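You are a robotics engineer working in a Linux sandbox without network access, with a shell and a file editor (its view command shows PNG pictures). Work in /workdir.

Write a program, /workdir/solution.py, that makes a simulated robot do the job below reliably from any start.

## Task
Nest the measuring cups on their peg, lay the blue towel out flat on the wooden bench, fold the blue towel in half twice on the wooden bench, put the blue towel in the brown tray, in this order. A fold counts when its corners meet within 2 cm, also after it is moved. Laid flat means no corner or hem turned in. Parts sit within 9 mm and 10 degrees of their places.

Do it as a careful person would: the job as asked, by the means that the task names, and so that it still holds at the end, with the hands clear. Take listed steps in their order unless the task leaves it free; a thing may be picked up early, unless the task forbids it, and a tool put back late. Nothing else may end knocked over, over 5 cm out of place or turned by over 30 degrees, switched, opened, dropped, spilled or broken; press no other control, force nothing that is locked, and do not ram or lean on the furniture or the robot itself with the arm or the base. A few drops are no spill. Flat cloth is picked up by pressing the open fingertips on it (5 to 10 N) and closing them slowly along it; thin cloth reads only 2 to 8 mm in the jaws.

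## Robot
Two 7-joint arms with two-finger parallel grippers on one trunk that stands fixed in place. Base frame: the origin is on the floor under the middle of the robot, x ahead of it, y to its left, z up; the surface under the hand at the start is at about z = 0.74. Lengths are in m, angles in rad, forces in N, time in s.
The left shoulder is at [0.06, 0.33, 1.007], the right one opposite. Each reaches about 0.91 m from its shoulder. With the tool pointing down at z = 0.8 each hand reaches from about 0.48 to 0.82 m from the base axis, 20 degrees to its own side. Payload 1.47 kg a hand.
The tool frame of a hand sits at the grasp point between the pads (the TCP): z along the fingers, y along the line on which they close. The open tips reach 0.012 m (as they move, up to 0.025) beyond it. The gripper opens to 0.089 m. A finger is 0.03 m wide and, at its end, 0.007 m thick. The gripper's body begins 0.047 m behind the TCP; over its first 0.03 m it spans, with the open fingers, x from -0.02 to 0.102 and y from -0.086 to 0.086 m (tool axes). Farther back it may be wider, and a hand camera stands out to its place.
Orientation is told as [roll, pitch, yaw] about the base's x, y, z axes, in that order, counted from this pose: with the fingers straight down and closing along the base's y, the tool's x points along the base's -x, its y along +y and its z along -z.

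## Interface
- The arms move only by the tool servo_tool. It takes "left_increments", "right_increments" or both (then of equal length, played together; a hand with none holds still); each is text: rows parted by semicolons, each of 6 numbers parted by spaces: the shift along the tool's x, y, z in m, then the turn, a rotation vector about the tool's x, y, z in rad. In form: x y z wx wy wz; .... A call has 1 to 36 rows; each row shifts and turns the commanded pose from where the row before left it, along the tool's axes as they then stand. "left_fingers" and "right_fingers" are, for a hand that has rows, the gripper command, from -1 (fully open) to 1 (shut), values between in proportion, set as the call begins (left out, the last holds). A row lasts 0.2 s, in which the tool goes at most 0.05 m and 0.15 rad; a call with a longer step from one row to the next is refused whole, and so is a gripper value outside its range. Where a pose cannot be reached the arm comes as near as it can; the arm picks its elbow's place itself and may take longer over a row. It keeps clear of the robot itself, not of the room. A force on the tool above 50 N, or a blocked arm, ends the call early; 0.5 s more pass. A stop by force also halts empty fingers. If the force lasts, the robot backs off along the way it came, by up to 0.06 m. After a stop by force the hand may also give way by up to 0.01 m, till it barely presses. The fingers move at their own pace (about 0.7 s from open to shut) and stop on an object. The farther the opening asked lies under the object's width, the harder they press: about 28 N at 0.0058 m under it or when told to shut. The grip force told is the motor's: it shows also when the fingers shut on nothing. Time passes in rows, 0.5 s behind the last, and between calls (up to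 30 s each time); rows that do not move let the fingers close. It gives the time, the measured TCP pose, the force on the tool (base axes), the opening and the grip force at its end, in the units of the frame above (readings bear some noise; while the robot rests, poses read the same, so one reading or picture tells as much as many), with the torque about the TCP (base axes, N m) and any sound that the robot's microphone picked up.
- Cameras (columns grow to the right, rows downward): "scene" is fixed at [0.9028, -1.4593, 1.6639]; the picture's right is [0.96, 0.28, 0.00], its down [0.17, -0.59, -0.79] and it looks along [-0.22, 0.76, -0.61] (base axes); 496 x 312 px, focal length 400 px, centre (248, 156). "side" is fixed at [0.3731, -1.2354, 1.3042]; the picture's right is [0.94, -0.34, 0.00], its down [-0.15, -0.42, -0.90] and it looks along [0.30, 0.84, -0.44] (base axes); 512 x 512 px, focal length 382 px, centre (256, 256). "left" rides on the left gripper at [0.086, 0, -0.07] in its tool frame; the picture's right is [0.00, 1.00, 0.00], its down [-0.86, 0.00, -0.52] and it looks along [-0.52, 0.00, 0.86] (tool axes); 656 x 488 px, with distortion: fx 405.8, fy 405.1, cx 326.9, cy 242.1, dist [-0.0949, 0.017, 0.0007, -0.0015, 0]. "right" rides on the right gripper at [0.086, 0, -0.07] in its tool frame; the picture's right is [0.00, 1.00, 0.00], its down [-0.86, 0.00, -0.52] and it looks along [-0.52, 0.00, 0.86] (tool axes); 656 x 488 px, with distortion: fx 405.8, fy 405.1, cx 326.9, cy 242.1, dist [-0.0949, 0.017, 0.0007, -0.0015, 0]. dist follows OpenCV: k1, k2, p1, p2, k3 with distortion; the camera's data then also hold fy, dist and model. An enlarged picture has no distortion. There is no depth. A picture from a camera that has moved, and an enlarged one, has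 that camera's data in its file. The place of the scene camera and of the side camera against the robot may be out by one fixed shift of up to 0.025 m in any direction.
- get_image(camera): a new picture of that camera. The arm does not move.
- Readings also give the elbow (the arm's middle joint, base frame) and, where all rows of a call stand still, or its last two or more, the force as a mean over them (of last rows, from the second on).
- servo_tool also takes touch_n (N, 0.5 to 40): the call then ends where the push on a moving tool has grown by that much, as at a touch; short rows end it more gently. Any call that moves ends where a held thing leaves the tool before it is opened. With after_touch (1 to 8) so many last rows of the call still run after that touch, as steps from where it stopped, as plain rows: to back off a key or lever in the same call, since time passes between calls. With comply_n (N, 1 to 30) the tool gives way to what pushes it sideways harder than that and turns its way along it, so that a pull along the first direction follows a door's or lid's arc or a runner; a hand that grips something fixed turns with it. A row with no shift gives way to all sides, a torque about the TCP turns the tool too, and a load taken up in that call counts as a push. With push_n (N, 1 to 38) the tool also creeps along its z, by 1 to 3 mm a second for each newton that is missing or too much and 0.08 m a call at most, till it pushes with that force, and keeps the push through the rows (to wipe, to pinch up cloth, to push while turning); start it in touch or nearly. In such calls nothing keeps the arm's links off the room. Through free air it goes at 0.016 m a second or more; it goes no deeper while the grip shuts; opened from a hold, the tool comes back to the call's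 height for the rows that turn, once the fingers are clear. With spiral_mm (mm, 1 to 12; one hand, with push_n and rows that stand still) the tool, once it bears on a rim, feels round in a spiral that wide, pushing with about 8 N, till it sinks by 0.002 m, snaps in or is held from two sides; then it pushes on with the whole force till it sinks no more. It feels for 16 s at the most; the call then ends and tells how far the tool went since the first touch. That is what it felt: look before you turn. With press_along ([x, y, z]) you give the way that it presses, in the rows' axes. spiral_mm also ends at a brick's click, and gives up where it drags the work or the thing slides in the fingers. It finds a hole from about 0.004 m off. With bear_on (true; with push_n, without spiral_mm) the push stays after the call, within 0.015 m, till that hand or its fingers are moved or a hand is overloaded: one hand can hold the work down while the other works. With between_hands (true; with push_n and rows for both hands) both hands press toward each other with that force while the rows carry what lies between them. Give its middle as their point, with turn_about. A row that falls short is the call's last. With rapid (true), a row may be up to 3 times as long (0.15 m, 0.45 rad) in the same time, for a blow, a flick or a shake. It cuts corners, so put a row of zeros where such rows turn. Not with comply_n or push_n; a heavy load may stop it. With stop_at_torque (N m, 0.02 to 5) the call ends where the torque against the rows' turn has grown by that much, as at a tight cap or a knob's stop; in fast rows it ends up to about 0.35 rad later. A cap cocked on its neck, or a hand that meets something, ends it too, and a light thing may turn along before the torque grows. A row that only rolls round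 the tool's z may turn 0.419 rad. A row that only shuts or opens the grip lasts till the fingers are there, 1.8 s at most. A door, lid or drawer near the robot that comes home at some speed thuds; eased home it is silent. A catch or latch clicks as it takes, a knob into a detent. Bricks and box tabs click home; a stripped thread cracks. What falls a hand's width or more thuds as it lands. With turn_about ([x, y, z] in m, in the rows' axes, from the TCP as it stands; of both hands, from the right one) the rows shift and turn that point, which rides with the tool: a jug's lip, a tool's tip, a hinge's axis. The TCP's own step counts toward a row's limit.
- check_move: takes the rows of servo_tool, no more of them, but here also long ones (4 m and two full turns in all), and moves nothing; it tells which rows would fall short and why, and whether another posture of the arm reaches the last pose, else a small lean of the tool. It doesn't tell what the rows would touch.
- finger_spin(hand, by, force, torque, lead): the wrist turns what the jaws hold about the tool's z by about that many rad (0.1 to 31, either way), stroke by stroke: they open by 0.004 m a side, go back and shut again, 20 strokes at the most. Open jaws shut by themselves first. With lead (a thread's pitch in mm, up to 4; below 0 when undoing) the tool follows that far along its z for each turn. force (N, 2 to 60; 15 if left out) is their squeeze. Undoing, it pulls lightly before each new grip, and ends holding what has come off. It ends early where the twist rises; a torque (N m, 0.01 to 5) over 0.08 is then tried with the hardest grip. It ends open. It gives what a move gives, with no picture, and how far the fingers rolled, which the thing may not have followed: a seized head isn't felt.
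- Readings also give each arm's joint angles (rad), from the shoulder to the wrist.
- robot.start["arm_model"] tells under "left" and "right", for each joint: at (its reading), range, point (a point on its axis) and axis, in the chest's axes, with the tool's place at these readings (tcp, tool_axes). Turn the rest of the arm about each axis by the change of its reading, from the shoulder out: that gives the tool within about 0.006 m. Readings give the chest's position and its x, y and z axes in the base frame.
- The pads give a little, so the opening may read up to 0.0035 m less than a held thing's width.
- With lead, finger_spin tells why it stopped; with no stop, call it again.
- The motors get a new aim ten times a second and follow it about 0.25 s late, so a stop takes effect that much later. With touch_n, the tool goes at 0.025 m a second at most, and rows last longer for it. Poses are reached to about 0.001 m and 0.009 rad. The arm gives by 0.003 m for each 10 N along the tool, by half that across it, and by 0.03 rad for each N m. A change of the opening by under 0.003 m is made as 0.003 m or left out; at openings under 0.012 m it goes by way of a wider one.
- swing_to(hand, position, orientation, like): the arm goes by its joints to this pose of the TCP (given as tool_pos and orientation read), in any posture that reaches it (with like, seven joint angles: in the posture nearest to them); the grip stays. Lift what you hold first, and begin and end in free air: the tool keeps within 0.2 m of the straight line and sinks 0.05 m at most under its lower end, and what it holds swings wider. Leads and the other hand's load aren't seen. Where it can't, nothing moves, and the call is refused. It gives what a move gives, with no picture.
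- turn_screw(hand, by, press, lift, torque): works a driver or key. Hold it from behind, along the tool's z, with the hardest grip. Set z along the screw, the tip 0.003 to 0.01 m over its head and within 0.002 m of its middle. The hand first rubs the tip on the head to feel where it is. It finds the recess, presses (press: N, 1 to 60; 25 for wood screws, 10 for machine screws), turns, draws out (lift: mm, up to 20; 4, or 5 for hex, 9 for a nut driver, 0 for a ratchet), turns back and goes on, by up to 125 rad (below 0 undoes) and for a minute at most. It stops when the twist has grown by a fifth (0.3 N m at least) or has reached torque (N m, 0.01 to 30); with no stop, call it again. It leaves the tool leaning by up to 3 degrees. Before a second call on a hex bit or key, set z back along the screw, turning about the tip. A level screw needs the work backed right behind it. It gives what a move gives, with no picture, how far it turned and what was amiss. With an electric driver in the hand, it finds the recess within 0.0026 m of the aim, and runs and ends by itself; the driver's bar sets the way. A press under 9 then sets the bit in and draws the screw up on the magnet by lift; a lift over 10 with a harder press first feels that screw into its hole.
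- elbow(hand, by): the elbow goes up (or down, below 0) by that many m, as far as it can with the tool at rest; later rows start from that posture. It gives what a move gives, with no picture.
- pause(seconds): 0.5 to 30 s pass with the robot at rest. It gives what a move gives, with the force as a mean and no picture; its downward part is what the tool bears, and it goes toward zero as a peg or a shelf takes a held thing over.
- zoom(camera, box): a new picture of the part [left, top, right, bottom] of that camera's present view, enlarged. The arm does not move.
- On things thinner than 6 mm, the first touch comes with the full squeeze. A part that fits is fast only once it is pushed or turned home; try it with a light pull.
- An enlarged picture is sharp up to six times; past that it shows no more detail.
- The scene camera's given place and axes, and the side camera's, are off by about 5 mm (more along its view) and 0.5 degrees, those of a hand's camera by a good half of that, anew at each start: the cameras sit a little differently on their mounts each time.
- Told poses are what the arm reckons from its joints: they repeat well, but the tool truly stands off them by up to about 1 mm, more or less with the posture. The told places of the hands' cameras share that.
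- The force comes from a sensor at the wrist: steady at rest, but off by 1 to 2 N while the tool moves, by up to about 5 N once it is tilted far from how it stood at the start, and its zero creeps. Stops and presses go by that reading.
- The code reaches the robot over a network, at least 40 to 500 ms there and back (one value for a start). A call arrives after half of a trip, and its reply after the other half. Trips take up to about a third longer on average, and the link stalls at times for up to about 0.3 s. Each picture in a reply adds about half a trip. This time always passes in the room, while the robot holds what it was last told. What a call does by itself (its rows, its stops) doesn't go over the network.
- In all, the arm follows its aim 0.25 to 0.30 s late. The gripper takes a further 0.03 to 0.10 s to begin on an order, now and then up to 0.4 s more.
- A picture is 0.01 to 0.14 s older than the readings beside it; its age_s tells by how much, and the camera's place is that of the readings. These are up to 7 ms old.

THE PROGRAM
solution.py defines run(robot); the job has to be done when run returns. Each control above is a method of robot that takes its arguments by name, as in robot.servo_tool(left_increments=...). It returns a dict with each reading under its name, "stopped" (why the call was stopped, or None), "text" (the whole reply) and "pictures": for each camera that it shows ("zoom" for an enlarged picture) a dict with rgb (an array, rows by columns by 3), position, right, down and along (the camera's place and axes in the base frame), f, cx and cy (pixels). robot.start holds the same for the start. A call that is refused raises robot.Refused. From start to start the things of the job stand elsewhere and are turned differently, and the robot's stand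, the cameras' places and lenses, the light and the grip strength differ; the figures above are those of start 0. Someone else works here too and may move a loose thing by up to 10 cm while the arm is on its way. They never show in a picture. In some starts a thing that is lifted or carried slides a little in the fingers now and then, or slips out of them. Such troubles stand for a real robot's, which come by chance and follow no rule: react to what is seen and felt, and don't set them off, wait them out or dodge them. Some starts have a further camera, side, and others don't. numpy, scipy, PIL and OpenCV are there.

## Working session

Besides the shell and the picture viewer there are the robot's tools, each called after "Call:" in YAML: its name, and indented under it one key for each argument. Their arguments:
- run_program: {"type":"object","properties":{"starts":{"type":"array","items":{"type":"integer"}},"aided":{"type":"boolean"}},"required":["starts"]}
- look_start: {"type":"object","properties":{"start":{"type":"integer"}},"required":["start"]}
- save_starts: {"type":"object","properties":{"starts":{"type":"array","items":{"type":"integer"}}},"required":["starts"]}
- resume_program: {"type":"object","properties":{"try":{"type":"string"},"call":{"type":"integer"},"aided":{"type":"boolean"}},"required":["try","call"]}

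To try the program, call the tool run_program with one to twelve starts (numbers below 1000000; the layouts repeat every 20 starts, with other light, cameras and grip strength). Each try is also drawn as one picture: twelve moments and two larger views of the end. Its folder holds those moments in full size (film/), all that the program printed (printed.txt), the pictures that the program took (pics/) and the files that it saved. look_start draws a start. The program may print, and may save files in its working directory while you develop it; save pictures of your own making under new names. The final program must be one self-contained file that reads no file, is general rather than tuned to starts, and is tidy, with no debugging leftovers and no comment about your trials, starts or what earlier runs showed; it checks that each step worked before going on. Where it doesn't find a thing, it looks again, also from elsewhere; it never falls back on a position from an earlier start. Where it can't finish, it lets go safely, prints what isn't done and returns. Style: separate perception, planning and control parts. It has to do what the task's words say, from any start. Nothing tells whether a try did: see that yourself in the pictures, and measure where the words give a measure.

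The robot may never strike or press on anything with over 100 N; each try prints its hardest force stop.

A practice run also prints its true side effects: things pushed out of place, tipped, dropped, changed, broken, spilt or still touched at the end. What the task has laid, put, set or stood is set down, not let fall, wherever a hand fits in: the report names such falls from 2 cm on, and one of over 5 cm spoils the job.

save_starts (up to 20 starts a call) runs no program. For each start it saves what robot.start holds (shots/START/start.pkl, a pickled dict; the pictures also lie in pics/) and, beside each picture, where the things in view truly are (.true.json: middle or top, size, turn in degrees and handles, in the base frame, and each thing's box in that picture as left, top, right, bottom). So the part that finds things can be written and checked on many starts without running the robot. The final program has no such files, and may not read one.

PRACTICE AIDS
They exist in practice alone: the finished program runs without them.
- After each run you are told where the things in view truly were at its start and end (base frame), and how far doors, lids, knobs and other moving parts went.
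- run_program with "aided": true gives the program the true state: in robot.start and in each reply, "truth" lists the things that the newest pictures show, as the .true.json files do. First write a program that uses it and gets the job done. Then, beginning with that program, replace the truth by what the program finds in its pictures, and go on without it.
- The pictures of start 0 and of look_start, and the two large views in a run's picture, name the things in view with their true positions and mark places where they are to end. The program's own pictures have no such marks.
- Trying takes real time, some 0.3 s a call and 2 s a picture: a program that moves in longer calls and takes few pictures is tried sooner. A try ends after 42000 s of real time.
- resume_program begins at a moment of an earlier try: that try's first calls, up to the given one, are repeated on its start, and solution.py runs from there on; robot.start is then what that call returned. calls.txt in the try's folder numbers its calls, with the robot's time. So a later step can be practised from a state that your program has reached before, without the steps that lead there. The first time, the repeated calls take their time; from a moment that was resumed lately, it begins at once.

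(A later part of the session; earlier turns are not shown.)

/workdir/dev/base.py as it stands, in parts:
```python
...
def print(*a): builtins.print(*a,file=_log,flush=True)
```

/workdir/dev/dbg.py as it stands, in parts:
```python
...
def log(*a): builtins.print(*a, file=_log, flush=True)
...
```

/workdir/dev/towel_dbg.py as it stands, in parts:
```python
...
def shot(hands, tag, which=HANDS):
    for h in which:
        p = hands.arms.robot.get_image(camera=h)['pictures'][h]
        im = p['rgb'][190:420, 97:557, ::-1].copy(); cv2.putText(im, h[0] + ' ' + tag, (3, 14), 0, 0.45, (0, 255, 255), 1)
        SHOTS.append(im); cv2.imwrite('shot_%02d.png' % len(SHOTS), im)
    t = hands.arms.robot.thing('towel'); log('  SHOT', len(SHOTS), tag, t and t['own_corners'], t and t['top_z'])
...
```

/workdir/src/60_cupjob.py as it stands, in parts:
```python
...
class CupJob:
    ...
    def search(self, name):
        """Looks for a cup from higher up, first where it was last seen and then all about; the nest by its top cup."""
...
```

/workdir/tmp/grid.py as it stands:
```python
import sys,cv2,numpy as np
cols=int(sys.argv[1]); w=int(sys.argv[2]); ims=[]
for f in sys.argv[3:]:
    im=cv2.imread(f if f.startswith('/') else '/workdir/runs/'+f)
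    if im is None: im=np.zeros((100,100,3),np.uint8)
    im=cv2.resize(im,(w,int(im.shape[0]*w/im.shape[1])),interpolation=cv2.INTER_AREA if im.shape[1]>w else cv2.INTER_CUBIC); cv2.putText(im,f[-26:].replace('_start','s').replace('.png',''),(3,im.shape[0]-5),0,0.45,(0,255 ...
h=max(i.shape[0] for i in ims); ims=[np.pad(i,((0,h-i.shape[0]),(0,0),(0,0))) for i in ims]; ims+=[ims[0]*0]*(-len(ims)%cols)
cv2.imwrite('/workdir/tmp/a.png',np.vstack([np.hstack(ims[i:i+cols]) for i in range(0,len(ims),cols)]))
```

```bash
cd /workdir; cat src/00_head.py src/50_control.py dev/towel_dbg.py dev/dbg.py dev/towelviz.py dev/force.py
```

```text
"""Nest the measuring cups, lay the towel flat, fold it twice and put it in the tray."""
from functools import cached_property, lru_cache
from itertools import combinations, product

import cv2
import numpy as np
from scipy.spatial.transform import Rotation

HANDS = ("left", "right")
SIDE = {"left": 1.0, "right": -1.0}
OTHER = {"left": "right", "right": "left"}
UP = np.array([0.0, 0.0, 1.0])
BENCH_Z = 0.74

# ----------------------------------------------------------------------------
# Geometry
# ----------------------------------------------------------------------------
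FINGERS_DOWN = np.diag([-1.0, 1.0, -1.0])


def unit(v):
    v = np.asarray(v, float)
    return v / max(np.linalg.norm(v), 1e-12)


def wrap(angle):
    return (angle + np.pi) % (2 * np.pi) - np.pi


def heading(v):
    return float(np.arctan2(v[1], v[0]))


def direction(angle):
    return np.array([np.cos(angle), np.sin(angle)])


def normal(v):
    """The plane vector turned a quarter turn counterclockwise."""
    return np.array([-v[1], v[0]])


def at_height(xy, z):
    return np.array([xy[0], xy[1], z])


def turn(vector):
    return cv2.Rodrigues(np.asarray(vector, float))[0]


def turn_vector(matrix):
    return Rotation.from_matrix(matrix).as_rotvec()


def tool_axes(yaw, lean=(0.0, 0.0)):
    """Fingers down at this yaw, then swung toward the plane vector lean by its length (rad)."""
    return turn([lean[1], -lean[0], 0.0]) @ turn([0.0, 0.0, yaw]) @ FINGERS_DOWN


class Pose:
    """A place and axes (the columns of a rotation); a * b is b, given in the frame a."""

    def __init__(self, place=(0.0, 0.0, 0.0), axes=np.eye(3)):
        self.place, self.axes = np.array(place, float), np.array(axes, float)

    def __mul__(self, other):
        return Pose(self.apply(other.place), self.axes @ other.axes)

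    def apply(self, points):
        return np.asarray(points) @ self.axes.T + self.place

    def inverse(self):
        return Pose(-self.place @ self.axes, self.axes.T)

    def moved(self, shift, twist=(0.0, 0.0, 0.0)):
        """Shifted and turned along the axes of the frame it is given in."""
        return Pose(self.place + shift, turn(twist) @ self.axes)

    def offset_from(self, other):
        """The shift and twist by which the other pose is moved onto this one."""
        return np.r_[self.place - other.place, turn_vector(self.axes @ other.axes.T)]

    def toward(self, other, share):
        return self.moved(*(share * other.offset_from(self)).reshape(2, 3))

    def angle_to(self, other):
        return float(np.linalg.norm(turn_vector(self.axes.T @ other.axes)))

    def distance_to(self, other):
        return float(np.linalg.norm(self.place - other.place))


def circle(radius, z, x=0.0, count=64):
    angles = np.arange(count) * 2 * np.pi / count
    return np.c_[x + radius * np.cos(angles), radius * np.sin(angles), np.full(count, z)]


def box(xs, ys, zs):
    return np.array([[x, y, z] for x in xs for y in ys for z in zs], float)


# ----------------------------------------------------------------------------
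# The hand, in its tool frame
# ----------------------------------------------------------------------------
FULL_OPENING = 0.0888
ARM_RADIUS = 0.06
BALL = np.r_[circle(1.08, 0.0, count=8), circle(0.76, 0.76, count=8), circle(0.76, -0.76, count=8), [UP, -UP]]
HAND_BALLS = np.array([[0.086, 0, -0.07, 0.032]] + [[0, side * 0.03, z, radius] for side in (1, -1) for z, radius in
                                                    ((-0.015, 0.03), (-0.075, 0.042), (-0.125, 0.042))])
CAMERA = Pose([0.0863, 0.0, -0.0704], turn([0, -0.5434, 0]) @ turn([0, 0, np.pi / 2]))


def tip_reach(opening):
    """How far the fingertips stand beyond the TCP; they swing on links as they close."""
    return float(np.interp(opening, [0.0, 0.02, 0.05, 0.07, FULL_OPENING], [0.0275, 0.027, 0.024, 0.0195, 0.0125]))


def finger_parts(opening):
    """The two fingers with their links, each as the corner points of a convex body."""
    tip, pad = tip_reach(opening), opening / 2
    finger = np.r_[box((-0.016, 0.016), (pad, pad + 0.009), (tip + 0.001,)),
                   box((-0.017, 0.017), (pad, pad + 0.013), (tip - 0.04,))]
    link = box((-0.019, 0.019), (pad - 0.002, pad + 0.035), (tip - 0.038, tip - 0.075))
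    return [part * [1, side, 1] for part in (finger, link) for side in (1, -1)]


def hand_parts(opening):
    """The fingers, the gripper's body and the camera with its stalk."""
    return finger_parts(opening) + [box((-0.04, 0.04), (-0.066, 0.066), (-0.06, -0.15)),
                                    np.r_[box((0.066, 0.106), (-0.022, 0.022), (-0.052, -0.088)),
                                          box((0.03,), (-0.01, 0.01), (-0.115, -0.13))]]


# ----------------------------------------------------------------------------
# Control: arms and cameras
# ----------------------------------------------------------------------------
class Arms:
    """Moves the hands along paths given in the base frame.

    Rows count from the commanded pose, which is not told; aim is its estimate from the rows sent and the poses read.
    """

    ROW_SHIFT, ROW_TURN, ROWS = 0.048, 0.145, 36

    def __init__(self, robot):
        self.robot = robot
        self.state = robot.start
        self.model = {hand: Kinematics(robot.start, hand) for hand in HANDS}
        self.aim = {hand: self.pose(hand) for hand in HANDS}

    def pose(self, hand):
        axes = Rotation.from_euler("xyz", self.state[hand + "_orientation"]).as_matrix() @ FINGERS_DOWN
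        return Pose(self.state[hand + "_tool_pos"], axes)

    def place(self, hand):
        return np.array(self.state[hand + "_tool_pos"])

    def joints(self, hand):
        return np.array(self.state[hand + "_joint angles"])

    def force(self, hand):
        return np.array(self.state[hand + "_contact_force"])

    def opening(self, hand):
        return self.state[hand + "_opening"]

    def parts(self, hand):
        """The hand and its arm as convex bodies."""
        return ([self.pose(hand).apply(part) for part in hand_parts(self.opening(hand))]
                + [ball + ARM_RADIUS * BALL for ball in self.model[hand].balls(self.joints(hand))])

    def is_at(self, hand, pose):
        return self.pose(hand).distance_to(pose) < 0.006 and self.pose(hand).angle_to(pose) < 0.035

    def _servo(self, rows, openings, options):
        arguments = dict(options)
        for hand, hand_rows in rows.items():
            arguments[hand + "_increments"] = "; ".join(" ".join(f"{v:.6f}" for v in row) for row in hand_rows)
            if hand in openings:
                arguments[hand + "_fingers"] = float(np.clip(1 - 2 * openings[hand] / FULL_OPENING, -1, 1))
        self.state = self.robot.servo_tool(**arguments)
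        for hand, hand_rows in rows.items():
            for row in hand_rows:
                self.aim[hand] = self.aim[hand] * Pose(row[:3], turn(row[3:]))
            diverted = self.state["stopped"] or "push_n" in options or hand + " hand out of reach" in self.state["text"]
            on_course = not diverted and self.is_at(hand, self.aim[hand])
            self.aim[hand] = self.aim[hand].toward(self.pose(hand), 0.6 if on_course else 1.0)
        return not self.state["stopped"]

    def follow(self, paths, speed=0.24, openings=None, **options):
        """Runs the hands together through their lists of poses; False if the robot stopped early."""
        poses = {hand: self.aim[hand] for hand in paths}
        rows = {hand: [] for hand in paths}
        row_shift, row_turn = min(0.2 * speed, self.ROW_SHIFT), min(0.03 + speed, self.ROW_TURN)
        for goals in zip(*paths.values()):
            legs = {hand: (goal.place - poses[hand].place, turn_vector(poses[hand].axes.T @ goal.axes))
                    for hand, goal in zip(paths, goals)}
            count = max(max(np.linalg.norm(shift) / row_shift, np.linalg.norm(twist) / row_turn)
                        for shift, twist in legs.values())
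            count = max(1, int(np.ceil(count - 1e-6)))
            for (hand, (shift, twist)), goal in zip(legs.items(), goals):
                for k in range(count):
                    axes = poses[hand].axes @ turn(twist * k / count)
                    rows[hand].append(np.r_[axes.T @ shift, twist] / count)
                poses[hand] = goal
        total = len(next(iter(rows.values())))
        return all(self._servo({hand: r[first:first + self.ROWS] for hand, r in rows.items()}, openings or {}, options)
                   for first in range(0, total, self.ROWS))

    def move(self, hand, pose, opening=None, **options):
        """A straight move of one hand."""
        return self.follow({hand: [pose]}, openings=None if opening is None else {hand: opening}, **options)

    def shift(self, shifts, **options):
        """Shifts each hand by its vector, keeping its axes."""
        return self.follow({hand: [self.aim[hand].moved(by)] for hand, by in shifts.items()}, **options)

    def lift(self, hands, height=0.9):
        """Takes these hands straight up till they are clear of all that stands on the bench."""
        lifts = {hand: (height - self.place(hand)[2]) * UP for hand in hands if self.place(hand)[2] < height - 0.01}
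        if lifts:
            self.shift(lifts)

    def grip(self, openings, rows=1, **options):
        """Sets the fingers while the hands stand still."""
        return self._servo({hand: [np.zeros(6)] * rows for hand in openings}, openings, options)

    def pause(self, seconds):
        self.state = self.robot.pause(seconds=seconds)

    def travel(self, goals, openings=None, speed=0.24):
        """Takes the hands through free air to their poses; True if all arrive."""
        paths = {hand: self.model[hand].route(self.joints(hand), self.aim[hand], goal) for hand, goal in goals.items()}
        self.follow(paths, speed=speed, openings=openings)
        return all(self.is_at(hand, goal) for hand, goal in goals.items())

    def untwist(self, hand):
        """Lifts an empty hand well clear and lets the arm swing back into its natural posture."""
        model = self.model[hand]
        azimuth = SIDE[hand] * max(SIDE[hand] * model.azimuth(self.place(hand)), 0.0)
        pose = Pose(at_height(model.shoulder[:2] + 0.45 * direction(azimuth), 1.05), tool_axes(azimuth + np.pi))
        self.lift([hand], 0.97)
        try:
            self.state = self.robot.swing_to(hand=hand, position=pose.place.tolist(), like=model.posture(pose).tolist(),
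                                             orientation=[0.0, 0.0, float(wrap(azimuth + np.pi))])
        except self.robot.Refused:
            return
        self.aim[hand] = self.pose(hand)

    def reach(self, goals, openings=None):
        """Takes empty hands through free air to their poses, untwisting an arm where that is needed."""
        for again in (False, True):
            for hand, goal in goals.items():
                if not self.is_at(hand, goal) and (again or self.model[hand].is_twisted(self.joints(hand))):
                    self.untwist(hand)
            steps = plan_turns(self.model, {hand: self.joints(hand) for hand in HANDS}, self.aim, goals)
            if steps is None:
                log('  NO WAY', {h: g.place for h, g in goals.items()})  # DBG
                break
            if all(self.travel(step, openings) for step in steps):
                return True
        return False


class Eyes:
    """Takes pictures with the hands' cameras and keeps what is known about each camera."""

    def __init__(self, arms):
        self.arms, self.mounts, self.wood = arms, {}, {}
        self.tool_in_camera = {hand: told_pose(arms.state["pictures"][hand]).inverse() * arms.pose(hand) for hand in HANDS}

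    def shoot(self, hand):
        """A raw picture, with the hand's pose and the parts of the robot that may show in it."""
        picture = self.arms.robot.get_image(camera=hand)["pictures"][hand]
        tool = told_pose(picture) * self.tool_in_camera[hand]
        hiding = [tool.apply(part) for part in finger_parts(self.arms.opening(hand))] + self.arms.parts(OTHER[hand])
        ahead = [part for part in hiding if ((part - picture["position"]) @ picture["along"]).min() > 0.01]
        return picture, tool, ahead

    def calibrate(self, hand, shots):
        """Finds a camera's mount and colour cast from shots with open fingers; gives their views."""
        self.mounts[hand] = Mount([shot[0] for shot in shots], [shot[1] for shot in shots])
        self.wood[hand] = np.median([View(picture, hiding=hiding).wood for picture, _, hiding in shots], 0)
        return [self.view(hand, shot) for shot in shots]

    def view(self, hand, shot):
        view = View(shot[0], self.mounts[hand].pose, self.wood[hand], shot[2])
        view.tool = shot[1]
        return view

    def look(self, hand):
        return self.view(hand, self.shoot(hand))

    def overview(self, bare):
        """A view from the fixed camera; bare is a rectangle of the bench on which nothing lies."""
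        picture = self.arms.robot.get_image(camera="scene")["pictures"]["scene"]
        view = View(picture, hiding=self.arms.parts("left") + self.arms.parts("right"))
        view.take_as_wood(np.array([at_height(point, BENCH_Z) for point in bare.border()]))
        return view

    def seek(self, hand, find, places):
        """Looks from over one place after the other till find makes out its thing in the views; None if it never does."""
        views = []
        for place in places:
            self.arms.reach({hand: overhead(self.arms.model[hand], np.asarray(place))}, {hand: FULL_OPENING})
            views.append(self.look(hand))
            thing = find(views)
            if thing:
                return thing
        return None
import glob, json
def truth_of(job, corner):
    t = job.arms.robot.thing('towel')
    if not t: return ''
    K = np.array(t['own_corners'])
    if isinstance(corner, np.ndarray):
        d = np.linalg.norm(K[:, :2] - corner, axis=1); return '(%.2f %.2f) #%d@%.0f' % (*corner, d.argmin(), d.min() * 1000)
    k = np.linalg.norm(K[:, :2] - corner.place, axis=1).argmin()
    return '%s gap%.0f true#%d err %s z%.3f' % (corner.hem, corner.gap * 1000, k, np.round((corner.place - K[k, :2]) * 1000), K[k, 2])
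NLOOK = [0]
def record(job, towel):
    r = job.arms.robot; t = r.thing('towel'); NLOOK[0] += 1
    log('LOOK', NLOOK[0], 'call', r.n, 't=%.0f' % r.t, 'held []', 'area %.3f' % (towel.share if towel.found else 0), 'open', t and t.get('lies_open'),
        [('%.2f' % c.score, truth_of(job, c)) for c in towel.corners] if towel.found and not FOLDED[0] else '', t and t['own_corners'])
    if towel.found and (towel.share > 0.85 or FOLDED[0]):
        q = Quad(towel); log('  QUAD sides', q.sides, 'gaps', np.round(q.gaps * 1000), 'len', np.round(np.array(q.lengths) * 1000).astype(int), 'wid', np.round(np.array(q.widths) * 1000).astype(int))
    y = job.scene.lane if not towel.found or abs(towel.middle[1] - job.scene.lane) < 0.15 else towel.middle[1]
    im = draw_map(towel, (0.2, y - 0.3), (0.84, y + 0.3), extra=t['own_corners'] if t else (), corners=not FOLDED[0])
    cv2.imwrite('map_%02d.png' % NLOOK[0], im); MAP0[0] = np.array([0.2, y - 0.3])
FOLDED = [0]
def tell_plan(job, towel, plan, took):
    if not plan: return log('ACTION none took %.1f' % took)
    pair = plan[0]
    kind = 'hem' if all(p.hold.depth for p in pair) else 'edge' if any(p.hold.depth for p in pair) else 'blind'
    log('ACTION', kind, '%.2f' % pair[0].cost, 'best %.2f' % hold_pairs(towel)[0][0], [truth_of(job.hands, p.hold.spot) for p in pair], 'faces', [int(p.face()) for p in pair], 'lean', [round(p.lean, 2) for p in pair], 'took %.1f' % took)
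    f = 'map_%02d.png' % NLOOK[0]; im = cv2.imread(f)
    if im is not None:
        for p in pair:
            a, b = ((np.array([p.hold.spot + k * PINCH / 2 * p.hold.inward for k in (1, -1)]) - MAP0[0]) / 0.002)[:, ::-1].round().astype(int)
            cv2.line(im, tuple(a), tuple(b), (0, 0, 255) if p.hand == 'left' else (0, 140, 255), 3)
        cv2.imwrite(f, im)
MAP0 = [0]
SHOTS = []
def shot(hands, tag, which=HANDS):
    for h in which:
        p = hands.arms.robot.get_image(camera=h)['pictures'][h]
        im = p['rgb'][190:420, 97:557, ::-1].copy(); cv2.putText(im, h[0] + ' ' + tag, (3, 14), 0, 0.45, (0, 255, 255), 1)
        SHOTS.append(im); cv2.imwrite('shot_%02d.png' % len(SHOTS), im)
    t = hands.arms.robot.thing('towel'); log('  SHOT', len(SHOTS), tag, t and t['own_corners'], t and t['top_z'])
def corner_errors(r, q):
    t = r.thing('towel')
    if t:
        K = np.array(t['own_corners']); k = np.linalg.norm(K[:, None, :2] - q.corners, axis=2).argmin(1); inward = np.sign(q.corners.mean(0) - q.corners[k])
        log('  CORNERS', np.round(np.c_[(K[:, :2] - q.corners[k]) * inward, K[:, 2] - 0.741] * 1000).astype(int).tolist(), 'near', [int(x) for x in np.flatnonzero(K[:, 0] < q.corners[:, 0].mean())], 'flat', q.is_flat())
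def setup(robot, cups=True):
    r = Spy(robot); arms = Arms(r); eyes = Eyes(arms)
    views = survey(arms, eyes)
    job = CupJob(arms, eyes, views['left'])
    tray = find_tray(views['right'])
    edge = find_bench_edge(views['left'] + views['right'])
    if cups:
        arms.travel({'right': rest_pose('right')}); log('CUPS', job.run())
    scene = Scene(edge, tray, job.board, [c for c in job.cups.values() if c and (cups or job.board.gap(c.pose.place) < 0)])
    log('SCENE edge %.3f lane %.3f' % (edge, scene.lane), scene.bed.middle, scene.bed.angle)
    return r, arms, eyes, ClothHands(arms, eyes, scene)

def fold_errors(r, tag):
    t = r.thing('towel'); K = np.array(t['own_corners']) if t else None
    if t: log('ERR', tag, 'pairs', np.round((K[0] - K[1]) * 1000), np.round((K[3] - K[2]) * 1000), 'max4 %.0f' % (1000 * max(np.linalg.norm(a - b) for a in K for b in K)), 'flat4 %.0f' % (1000 * max(np.linalg.norm((a - b)[:2]) for a in K for b in K)), 'top', t['top_z'], np.round((K - K.mean(0) * [1, 1, 0] - [0, 0, 0.741]) * 1000).astype(int).tolist())
def load_pic(f):
    d = json.load(open(f[:-4] + '.json')); d['rgb'] = cv2.imread(f)[:, :, ::-1].copy(); return d
def resume_setup(robot, run):
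    """Rebuilds what the survey of an earlier try found."""
    first = pickle.load(open('/workdir/shots/%d/start.pkl' % start_no(), 'rb'))
    r = Spy(robot); now = dict(robot.start); r.start = first
    arms = Arms(r); eyes = Eyes(arms); views = {}
    for hand in HANDS:
        pics = [load_pic(f) for f in sorted(glob.glob('/workdir/runs/%s_start%d/pics/*_%s.png' % (run, start_no(), hand)))[1:5]]
        tools = [told_pose(p) * eyes.tool_in_camera[hand] for p in pics]
        views[hand] = eyes.calibrate(hand, [(p, t, [t.apply(part) for part in finger_parts(FULL_OPENING)]) for p, t in zip(pics, tools)])[1:]
    job = CupJob(arms, eyes, views['left'])
    scene = Scene(find_bench_edge(views['left'] + views['right']), find_tray(views['right']), job.board, [job.cups['teal']])
    arms.state = now; arms.aim = {hand: arms.pose(hand) for hand in HANDS}
    return r, arms, eyes, ClothHands(arms, eyes, scene)
def run_no():
    import re
    m = re.search(r'(\d+)_', os.path.basename(os.getcwd())); return int(m.group(1)) if m else 0

def frame_errors(K):
    """Corners relative to their mean, along the hands' line (y) and across it."""
    return np.round((K - K.mean(0) * [1, 1, 0] - [0, 0, 0.741]) * 1000).astype(int).tolist()
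def peek(hands, tag):
    r = hands.arms.robot
    if type(r._r).__name__ == 'Fake': return
    p = np.mean([hands.tips(h) for h in hands.held], 0) - [0.03 * (tag in ('laid',)), 0, 0.09 * (tag in ('hang',))]
    d = r.start['pictures']['scene']; v = p - d['position']; z = v @ d['along']
    u, w = d['cx'] + d['f'] * (v @ d['right']) / z, d['cy'] + d['f'] * (v @ d['down']) / z
    box = [int(max(u - 62, 0)), int(max(w - 44, 0))]; box += [box[0] + 124, box[1] + 88]
    try:
        im = r.zoom(camera='scene', box=box)['pictures']['zoom']['rgb'][:, :, ::-1]
        im = cv2.resize(im, (460, 326), interpolation=cv2.INTER_AREA); cv2.putText(im, tag, (3, 30), 0, 0.45, (0, 255, 255), 1)
        PEEKS.append(tag); cv2.imwrite('peek_%02d.png' % len(PEEKS), im)
    except Exception as e: log('peek failed', e)
    t = r.thing('towel')
    if t: log('  PEEK', len(PEEKS), tag, np.array(t['own_corners']).mean(0), frame_errors(np.array(t['own_corners'])))
PEEKS = []

def SKIP_CUPS(job): return type(job.arms.robot._r).__name__ == 'Fake'
def tray_truth(r):
    t = r.thing('brown tray'); return t and (t['centre'], round(np.radians(t['yaw'] + 90), 3))
def tell_curls(hands, quad, curls):
    r = hands.arms.robot; t = r.thing('towel'); out = ''
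    if t:
        K = np.array(t['own_corners'])
        for k, c in zip((1, 2, 0, 3), curls):
            i = np.linalg.norm(K[:, :2] - quad.corners[k], axis=1).argmin(); inward = np.sign(quad.corners.mean(0) - quad.corners[k])
            out += ' | q%d #%d side %.0f top %.0f true %s' % (k, i, c * 1000, quad.gaps[k] * 1000, np.round(np.r_[(K[i, :2] - quad.corners[k]) * inward, K[i, 2] - 0.741] * 1000).astype(int).tolist())
    log('  CURLS', np.round(np.array(curls) * 1000).astype(int).tolist(), 'call', r.n, out)
def tell_cover(hands, was_open):
    view = hands.eyes.overview(Rectangle(hands.scene.in_lane(0.54), 0.0, (0.1, 0.2)))
    log('  COVER %.2f' % cloth_share(view, Rectangle(hands.scene.in_lane(0.24), 0.0, (0.08, 0.22))), was_open, 'call', hands.arms.robot.n)
FORCE = {}
def forced(job, stage, slack):
    if slack == 0 and FORCE.get(start_no()) == stage:
        log('ACTION FORCED redo'); return 0
    return stage
def check(job, towel, top_hem, stage):
    fold_errors(job.arms.robot, ('fold1', 'fold2', 'tray')[job.done - 1])
    log('RESULT', job.done, '->', stage, 't=%.0f' % job.arms.robot.t, top_hem[0], 'short', [round(1000 * towel.quad.shortfall(k, towel.views, top_hem)) for k in ([1, 2], [2], [1])[job.done - 1]], 'tray %.2f' % towel.tray_around())
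    if job.done >= 2 and stage >= 3 and CLOSEUP:
        c = towel.quad.corners[2 if job.done == 2 else 1]
        job.arms.reach({'right': overhead(job.arms.model['right'], 0.8 * c + 0.2 * towel.middle, 0.22)}); job.hands.eyes.look('right'); log('CLOSEUP call', job.arms.robot.n)
CLOSEUP = False
def measure(hands, pair, tag):
    t = hands.arms.robot.thing('towel')
    if not t: return
    K = np.array(t['own_corners']); h = pair[1].hold
    left = normal(h.along); d = np.c_[(K[:, :2] - h.spot) @ left, (K[:, :2] - h.spot) @ h.along, K[:, 2] - 0.741] * 1000
    log('  M', tag, 'y', d[:, 0].round().astype(int).tolist(), 'x', d[:, 1].round().astype(int).tolist(), 'z', d[:, 2].round().astype(int).tolist(), 'op', hands.arms.opening('left'), hands.arms.opening('right'))
def cycles(*a): pass

# ---- development only ----
import time, os, pickle, builtins
np.set_printoptions(precision=3, suppress=True, linewidth=250)
_log = open('log.txt', 'a')
def log(*a): builtins.print(*a, file=_log, flush=True)
def start_no():
    import re
    m = re.search(r'start(\d+)', os.getcwd()); return int(m.group(1)) if m else 0
class Spy:
    def __init__(s, robot):
        s._r = robot; s.start = robot.start; s.Refused = robot.Refused; s.n = 0; s.truth = robot.start.get('truth'); s.t = 0
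    def __getattr__(s, name):
        f = getattr(s._r, name)
        def call(**kw):
            t = time.time(); s.n += 1
            try: r = f(**kw)
            except s.Refused as e:
                log('#%d %s REFUSED %s' % (s.n, name, str(e)[:200])); raise
            if r.get('truth'): s.truth = r['truth']
            if 'time' in r:
                s.t = r['time']
                hs = [h for h in HANDS if h + '_increments' in kw or kw.get('hand') == h] or HANDS
                opts = {k: v for k, v in kw.items() if 'incr' not in k and k not in ('position', 'orientation', 'like', 'hand')}
                rows = [kw[k].count(';') + 1 for k in kw if 'incr' in k]
                log('#%d t=%.1f w=%.0f %s%s %s' % (s.n, r['time'], time.time() - t, name[:5], rows[:1], ' '.join('%s=%s' % (k[:8], round(v, 2) if isinstance(v, float) else v) for k, v in opts.items())),
                    ' | '.join('%s %s %s F%s op%.4f/%.0f q%s' % (h[0], np.array(r[h + '_tool_pos']), np.round(r[h + '_orientation'], 2), np.array(r[h + '_contact_force']), r[h + '_opening'], r[h + '_gripper_force'], np.round(r[h + '_joint angles'], 1)) for h in hs),
                    (r['stopped'] or '')[:110], r.get('sound', ''))
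            else: log('#%d %s %s' % (s.n, name, kw.get('camera', '')))
            return r
        return call
    def thing(s, key):
        for t in s.truth or []:
            if key in t['name']: return t
    def towel(s, cam='scene'):
        s.get_image(camera=cam); t = s.thing('towel')
        if t: log('   TOWEL open', t.get('lies_open'), 'top', t.get('top_z'), t.get('own_corners'), {k: v for k, v in t.items() if k not in ('name', 'centre', 'corners', 'top_z', 'own_corners', 'lies_open', 'box')})
        return t
def report(r, cup):
    t = r.thing(cup.name + ' measuring') if r.truth else None
    out = 'share %.2f at %s tilt %.1f yaw %.1f' % (cup.share, cup.pose.place * 1000, np.degrees(cup.tilt), np.degrees(heading(cup.pose.axes[:, 0])))
    if t:
        mid = cup.pose.apply([(HANDLE_END - CUP_RADIUS[cup.name]) / 2, 0, (-CUP_HEIGHT + PEG_HEIGHT * (cup.name == 'teal')) / 2])
        out += ' | err %s yaw %.1f truetilt %s' % (np.round((mid - t['centre']) * 1000, 1), np.degrees(wrap(heading(cup.pose.axes[:, 0]) - np.radians(t['yaw'] - 90))), t.get('tilt'))
    return out
def draw_map(m, low=(0.2,-0.5), high=(0.86,0.22), sc=1.0, extra=(), corners=True):
    g=Grid(0.002/sc,low,high)
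    v=m.views[0]; px=v.project(np.dstack([g.xy,np.full(g.xy.shape[:2],CLOTH_Z)])); im=sample(v.rgb,px)[...,::-1].astype(np.uint8).copy(); im[~v.shows(px)]//=3
    P=lambda p:tuple(np.round(g.cells(p)).astype(int))
    if m.found:
        for p in m.outline[::3]: cv2.circle(im,P(p),0,(0,200,0))
        for c in m.corners if corners else []:
            cv2.line(im,P(c.place),P(c.at(0.05,0)),(0,255,0)); cv2.line(im,P(c.place),P(c.at(0,0.025)),(0,255,0))
            cv2.putText(im,'%s%.0f/%.0f'%(c.hem[0],c.score*100,c.gap*1000),P(c.at(-0.015,-0.02)),0,0.4,(0,0,0),1,cv2.LINE_AA)
    for p in extra: cv2.circle(im,P(p),3,(255,0,255),1)
    return im
FORCE.update({52: 2, 53: 2, 54: 3, 55: 3, 56: 4, 57: 4})
```

```bash
cd /workdir; sed -n 30,145p src/44_plan_towel.py; cat tmp/f2.py; cat sum.sh
```

```text
        self.bed = self.place(Rectangle((self.edge + 0.04 + TOWEL_LENGTH / 2, self.lane + 0.04), 0.0,
                                        (TOWEL_LENGTH + 0.04, TOWEL_WIDTH)), np.linspace(-0.1, 0.1, 9))
        self.over_gap = self.in_lane(max(-0.05, STAND_FRONT + 0.018 - self.edge))

    def in_lane(self, distance):
        """The point of the bed's middle line that lies so far from the bench's edge."""
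        return self.bed.at([(self.edge - self.bed.middle[0]) / self.bed.axes[0, 0] + distance, 0.0])

    def may_be_cloth(self, xy):
        return (xy[..., 0] > self.edge) & (self.board.gap(xy) > 0.004)

    def floor(self, xy):
        """The height over the bench of what bears the cloth at this point."""
        return TRAY_FLOOR * (self.tray.gap(xy) < 0) + BOARD_THICK * (self.board.gap(xy) < 0)

    def room(self, points):
        """The least gap between these points and the tray's rim, the board and the cups."""
        rim = np.maximum(np.abs(self.tray.gap(points) + 0.003) - 0.006, points[:, 2] - BENCH_Z - TRAY_HEIGHT)
        board = np.maximum(self.board.gap(points), points[:, 2] - BENCH_Z - BOARD_THICK)
        return min(gaps.min() for gaps in [rim, board] + [cup_gap(cup, points) - 0.01 for cup in self.cups])

    def place(self, wish, angles):
        """The rectangle to the left or right of the wished one, at one of these headings, that has room around it."""
        def cost(place):
            room = place.gap(self.obstacles).min()
            return (8 * max(0.035 - room, 0) + 20 * max(0.012 - room, 0)
                    + 0.2 * (abs(place.middle[1] - wish.middle[1]) + abs(place.angle - wish.angle)))

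        return min((Rectangle(wish.middle + [0.0, shift], angle, wish.size)
                    for shift, angle in product(np.arange(-0.15, 0.15, 0.005), angles)), key=cost)


def overhead(model, target, distance=0.58):
    """A viewpoint over a point of the bench from which the picture runs along the lane."""
    across = np.array([0.0, -model.side])
    for lean in np.arange(0.0, 0.9, 0.1):
        axes = tool_axes(heading(-across), 0.37 * across + lean * direction(model.azimuth(target)))
        pose = viewpoint(axes, at_height(target, BENCH_Z), distance * (1 - 0.15 * lean))
        if model.strain(pose) < 0.95:
            break
    return pose


def sidelong(model, corner):
    """A viewpoint beside a corner of the flat towel, from which a tip that stands up leaves a gap."""
    inward, outward = np.array([0.0, -model.side]), direction(model.azimuth(corner))
    poses = [viewpoint(tool_axes(heading(inward), 0.2 * inward + lean * outward), at_height(corner, BENCH_Z), 0.32)
             for lean in (0.0, 0.1, -0.1, 0.2, -0.2)]
    return min(poses, key=lambda pose: max(model.strain(pose), 0.95))


def tips_pose(xy, height, camera, lean=(0.0, 0.0), opening=0.0):
    """The pose with the middle of the fingertips so high over a point of the bench and the camera to that side."""
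    axes = tool_axes(heading(-np.asarray(camera)), lean)
    return Pose(at_height(xy, BENCH_Z + height) - tip_reach(opening) * axes[:, 2], axes)


def holding_pose(model, xy, height, camera, lean=np.zeros(2)):
    """The like pose of shut fingertips, which leans in or out from the wished lean as reach demands."""
    outward = direction(model.azimuth(xy))
    near = np.linalg.norm(xy - 0.25 * lean - model.shoulder[:2]) < 0.32 and height < 0.26
    for more in np.linspace(0.0, -0.6, 13) if near else np.linspace(0.0, 1.0, 21):
        pose = tips_pose(xy, height, camera, lean + more * outward)
        if model.strain(pose, wrist=False) < 0.96:
            break
    return pose


class ClothHold:
    """A spot at which the cloth is gathered into a ridge that runs on along, toward the other hand.

    The cloth lies inward of the ridge. At a corner, depth is the length of the corner's other edge.
    """

    def __init__(self, spot, along, inward, depth=0.0):
        self.spot, self.along, self.inward, self.depth = spot, along, inward, depth

    def pads(self):
        """Points under both fingertips."""
        return self.spot + box((-0.008, 0.008), (-0.025, 0.025), (0,))[:, :2] @ [self.along, self.inward]


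class Pinch:
    """A hand's grip on a hold, with its camera along the ridge (side 1) or against it (-1)."""

    def __init__(self, hand, hold, side, opening=PINCH, lean=np.zeros(2), height=0.0):
        self.hand, self.hold, self.side, self.opening, self.lean = hand, hold, side, opening, np.linalg.norm(lean)
        self.pose = tips_pose(hold.spot, height + 0.015 * self.lean, side * hold.along, lean, opening)

    def carried(self, model, xy, height, along, lean=np.zeros(2)):
        """The hand's pose when it holds the cloth there, with the ridge at this heading."""
        return holding_pose(model, np.asarray(xy), height, self.side * direction(along), lean)

    def face(self):
        """1 if the cloth must trail away from the robot to lie with the same face up as it was pinched, else -1."""
        return SIDE[self.hand] * np.sign(self.hold.inward @ normal(self.hold.along))


def corner_hold(place, along, inward, depth):
    return ClothHold(place + (FLAP + PINCH / 2) * inward + INSET * along, along, inward, depth)


def edge_holds(run, sense, farthest):
    """Holds on a traced outline, each with its drawback: the longer and straighter the way to it, the better."""
    for distance in np.arange(farthest, 0.17, -0.03):
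        end = np.argmax(np.linalg.norm(run[:-8] - run[0], axis=1) > distance)
        if end:
            bend = np.abs((run[:end + 8] - run[0]) @ normal(unit(run[end] - run[0]))).max()
            along = unit(run[end - 12] - run[end + 7])
            inward = -sense * normal(along)
            yield 12 * max(bend - 0.008, 0.0) - distance, ClothHold(run[end] + (FLAP + PINCH / 2) * inward, along, inward)


def hold_pairs(towel):
    """The pairs of holds by which the towel may be spread, each with its drawback, the most promising first.

import sys,glob,re,numpy as np,ast
rows=[]
for d in sorted(sum((glob.glob(f'runs/{r}_start*') for r in sys.argv[1:]),[])):
    cor=None;before=None;closed=[];clasp=[];hang=None;n=0;tray='';f1=None
    L=[l for l in open(d+'/log.txt') if not l.startswith('#')]
    for i,l in enumerate(L):
        if l.startswith('LOOK'): n=int(l.split()[1])
        if 'CORNERS' in l: cor=l
        if l.startswith('ACTION fold2'): closed=[];clasp=[];hang=None;before=None
        if 'CLOSED' in l: closed.append(float(l.split()[1])*1000)
        if 'CLASP' in l: clasp.append(float(l.split()[1])*1000)
        if 'M before' in l: before=[ast.literal_eval(x) for x in re.findall(r'\[[^\]]*\]',l)]
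        if 'PEEK' in l and 'hang' in l: hang=ast.literal_eval(l[l.index('[['):])
        if l.startswith('ERR fold2') and cor and '[[' in l and before:
            K=np.array(ast.literal_eval(l[l.index('[['):])); C=ast.literal_eval(cor[cor.index('[['):cor.index(']]')+2]); near=ast.literal_eval(re.search(r'near (\[.*?\])',cor).group(1))
            y=before[0]; order=[[k for k in range(4) if (k in near)==a and (y[k]>0)==b] for a,b in((1,0),(0,0),(0,1),(1,1))]
            if any(len(o)!=1 for o in order): continue
            o=[x[0] for x in order]; t=next((re.search(r'max4 (\d+)',m).group(1) for m in L[i:i+14] if m.startswith('ERR tray')),'-')
            rows.append((tuple(o),int(re.search(r'max4 (\d+)',l).group(1)),'%s:%d'%(d[5:].replace('_start','s'),n),'tray',t,'z0',[C[k][2] for k in o],'cl',np.round(closed,1).tolist(),np.round(clasp,1).tolist(),'hang',hang and (np.array(hang)[o]-[0,0,min(h[2] for h in hang)]).tolist(),'end',K[o].tolist()))
for r in sorted(rows): print(*[str(x).replace(', ',',') for x in r])
#!/bin/bash
# usage: sum.sh RUN starts...
r=$1; shift
for s in "$@"; do echo "=== $s"; grep -v '^#' runs/${r}_start$s/log.txt | sed -n '/^CUPS/,$p' | grep -v "TOWEL\|QUAD\|SHAKEN\|SCENE\|PEEK\|SHOT\|  M \|  X \|^TRAY" | sed -E -e 's/^LOOK ([0-9]+) call ([0-9]+) t=([0-9]+) held \[\] area ([0-9.]+) open ([0-9.]+).*/\nL\1 c\2 o\5/' -e "s/  PINCH \{'left': ([0-9.]+), 'right': ([0-9.]+).*/P\1\/\2/" -e 's/  SPAN ([0-9.]+).*/S\1/' -e 's/ best .* faces/ f/; s/ took.*//; s/ACTION//; s/np.float64//g; s/ lean \[\(0.0\), \(0.0\)\]//; s/array//g; s/(CURLS \[[^]]*\]).*/\1/; s/ call [0-9]+//; s/(ERR [a-z12]+) .*(max4 [0-9]+).*(top [0-9.]+).*/\1 \2 \3/; s/NO WAY.*/NO WAY/; s/, /,/g; s/ +/ /g' | tr '\n' '|' | sed -e 's/||/\n/g' -e 's/|/ /g' | cut -c1-220; echo; done
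```

```bash
cd /workdir; python3 tmp/grid.py 3 420 042_start70/map_44.png 042_start70/map_45.png 042_start70/map_62.png 042_start66/map_25.png 042_start66/map_48.png 042_start66/map_120.png; grep -n "ACTION carry" -A40 runs/042_start70/log.txt | grep -E "ACTION|SCOOP|SHOT|PEEK|RESULT|ERR|LOOK" | cut -c1-260 | head -40
```

```text
1386:ACTION carry [ 0.519 -0.113] [0.994 0.11 ]
1395-  SCOOP 0.0037
1397-  SHOT 5 scooped [[0.381, -0.239, 0.749], [0.366, -0.243, 0.749], [0.363, -0.241, 0.742], [0.37, -0.236, 0.741]] 0.78
1401-  PEEK 9 dragged [ 0.306 -0.386  0.754] [[3, -24, 16], [-1, 7, 20], [-1, 10, 10], [0, 8, 6]]
1408-LOOK 45 call 1067 t=2308 held [] area 0.273 open 0.26  [[0.308, -0.409, 0.757], [0.305, -0.379, 0.761], [0.305, -0.375, 0.75], [0.306, -0.378, 0.747]]
1410-ERR tray pairs [  3. -30.  -4.] [ 1. -3. -3.] max4 35 flat4 34 top 0.772 [[2, -24, 16], [-1, 6, 20], [-1, 10, 9], [0, 7, 6]]
1411-RESULT 3 -> 0 t=2308 white short [22] tray 1.00
1415-LOOK 46 call 1069 t=2311 held [] area 0.275 open 0.26 [('0.76', 'blue gap17 true#0 err [257. -95.] z0.757')] [[0.308, -0.409, 0.757], [0.305, -0.379, 0.761], [0.305, -0.375, 0.75], [0.306, -0.378, 0.747]]
1416-ACTION edge 1.72 best -0.07 ['(0.35 -0.39) #0@44', '(0.53 -0.47) #0@231'] faces [1, 1] lean [np.float64(0.3), np.float64(0.0)] took 5.6
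1777:ACTION carry [ 0.517 -0.112] [0.995 0.105]
1786-  SCOOP 0.0044
1788-  SHOT 8 scooped [[0.361, -0.24, 0.746], [0.367, -0.236, 0.741], [0.374, -0.242, 0.749], [0.364, -0.242, 0.747]] 0.785
1792-  PEEK 14 dragged [ 0.308 -0.382  0.754] [[5, 10, 14], [4, 9, 6], [-11, -28, 14], [2, 8, 16]]
1799-LOOK 62 call 1365 t=2952 held [] area 0.282 open 0.27  [[0.313, -0.372, 0.755], [0.312, -0.373, 0.747], [0.297, -0.411, 0.754], [0.31, -0.374, 0.757]]
1801-ERR tray pairs [1. 1. 8.] [13. 37.  3.] max4 42 flat4 42 top 0.77 [[5, 10, 14], [4, 9, 6], [-11, -29, 13], [2, 8, 16]]
1802-RESULT 3 -> 0 t=2952 blue short [30] tray 0.97
1806-LOOK 63 call 1367 t=2955 held [] area 0.284 open 0.27 [('0.92', 'blue gap10 true#2 err [  38. -153.] z0.754'), ('0.76', 'blue gap12 true#3 err [-8.  4.] z0.757')] [[0.313, -0.372, 0.755], [0.312, -0.373, 0.747], [0.297, -0.411, 0.754], [0.31, -0.374, 0.75
1807-ACTION edge 1.84 best -0.11 ['(0.35 -0.39) #0@38', '(0.49 -0.49) #2@209'] faces [1, 1] lean [np.float64(0.3), np.float64(0.0)] took 6.2
2072:ACTION carry [ 0.519 -0.113] [0.994 0.112]
2081-  SCOOP 0.0044
2083-  SHOT 11 scooped [[0.364, -0.243, 0.741], [0.358, -0.242, 0.744], [0.354, -0.24, 0.744], [0.366, -0.238, 0.747]] 0.775
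2087-  PEEK 19 dragged [ 0.31  -0.377  0.75 ] [[-1, -2, 6], [0, 4, 8], [-1, 4, 10], [1, -5, 12]]
2094-LOOK 74 call 1589 t=3432 held [] area 0.269 open 0.26  [[0.309, -0.379, 0.747], [0.31, -0.373, 0.749], [0.309, -0.372, 0.751], [0.311, -0.382, 0.753]]
2096-ERR tray pairs [-1. -6. -2.] [  2. -10.   2.] max4 10 flat4 10 top 0.763 [[-1, -2, 6], [0, 4, 8], [-1, 5, 10], [1, -5, 12]]
2097-RESULT 3 -> 4 t=3432 white short [8] tray 0.99
```

View /workdir/tmp/a.png

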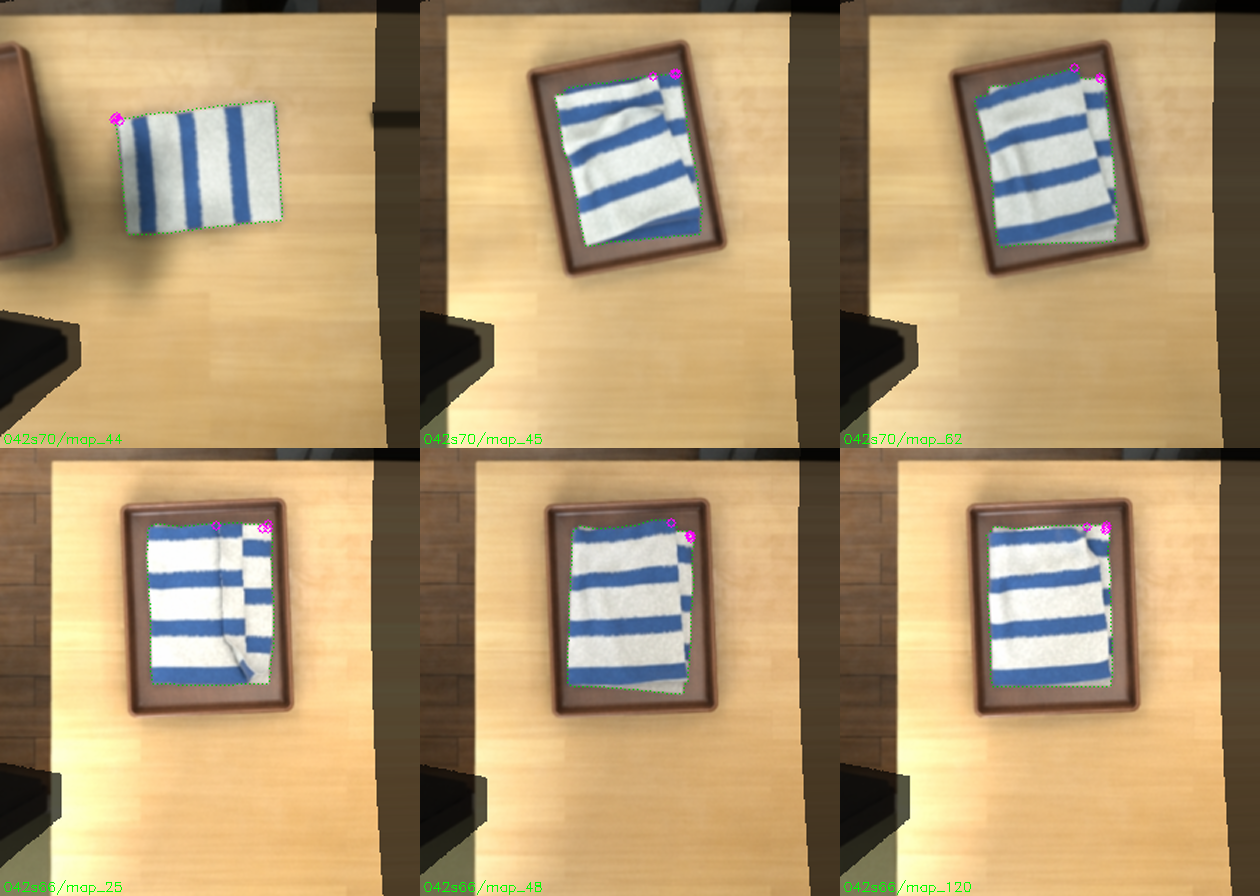

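```bash
cd /workdir; cat > tmp/carry.py <<'EOF'
import sys,glob,re,numpy as np,ast
for d in sorted(sum((glob.glob(f'runs/{r}_start*') for r in sys.argv[1:]),[])):
    L=[l for l in open(d+'/log.txt')]
    pre=None;sc=None;shot=None;spot=None;n=0;i0=0
    for i,l in enumerate(L):
        if l.startswith('LOOK'): n=int(l.split()[1])
        if l.startswith('ERR fold2') and '[[' in l: pre=l
        if l.startswith('ACTION carry'): i0=i
        if 'SCOOP' in l: sc=float(l.split()[1])*1000
        if 'SHOT' in l and 'scooped' in l: shot=l
        if l.startswith('ERR tray') and pre and shot:
            a=int(re.search(r'max4 (\d+)',pre).group(1)); b=int(re.search(r'max4 (\d+)',l).group(1))
            try:
                K=np.array(ast.literal_eval(shot[shot.index('[['):shot.index(']]')+2])); m=1000*max(np.linalg.norm(p-q) for p in K for q in K); top=shot.split()[-1]
            except: m=0; top=0
            F=[re.search(r'F\[([^\]]*)\]',x).group(1).split()[2] for x in L[i0:i] if 'push_n' in x]
            print(d[5:],'L',n,'shot',shot.split()[1],'pre',a,'pretop',re.search(r'top ([\d.]+)',pre).group(1),'scooped %.0f'%m,'top',top,'tray',b,'sc %.1f'%sc,F, '<<<' if b>19 else '')
EOF
python3 tmp/carry.py 038 039 040 041 042
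```

```text
Traceback (most recent call last):
  File "/workdir/tmp/carry.py", line 17, in <module>
    print(d[5:],'L',n,'shot',shot.split()[1],'pre',a,'pretop',re.search(r'top ([\d.]+)',pre).group(1),'scooped %.0f'%m,'top',top,'tray',b,'sc %.1f'%sc,F, '<<<' if b>19 else '')
                                                                                                                                          ~~~~~~~~~^~~
TypeError: must be real number, not NoneType
```

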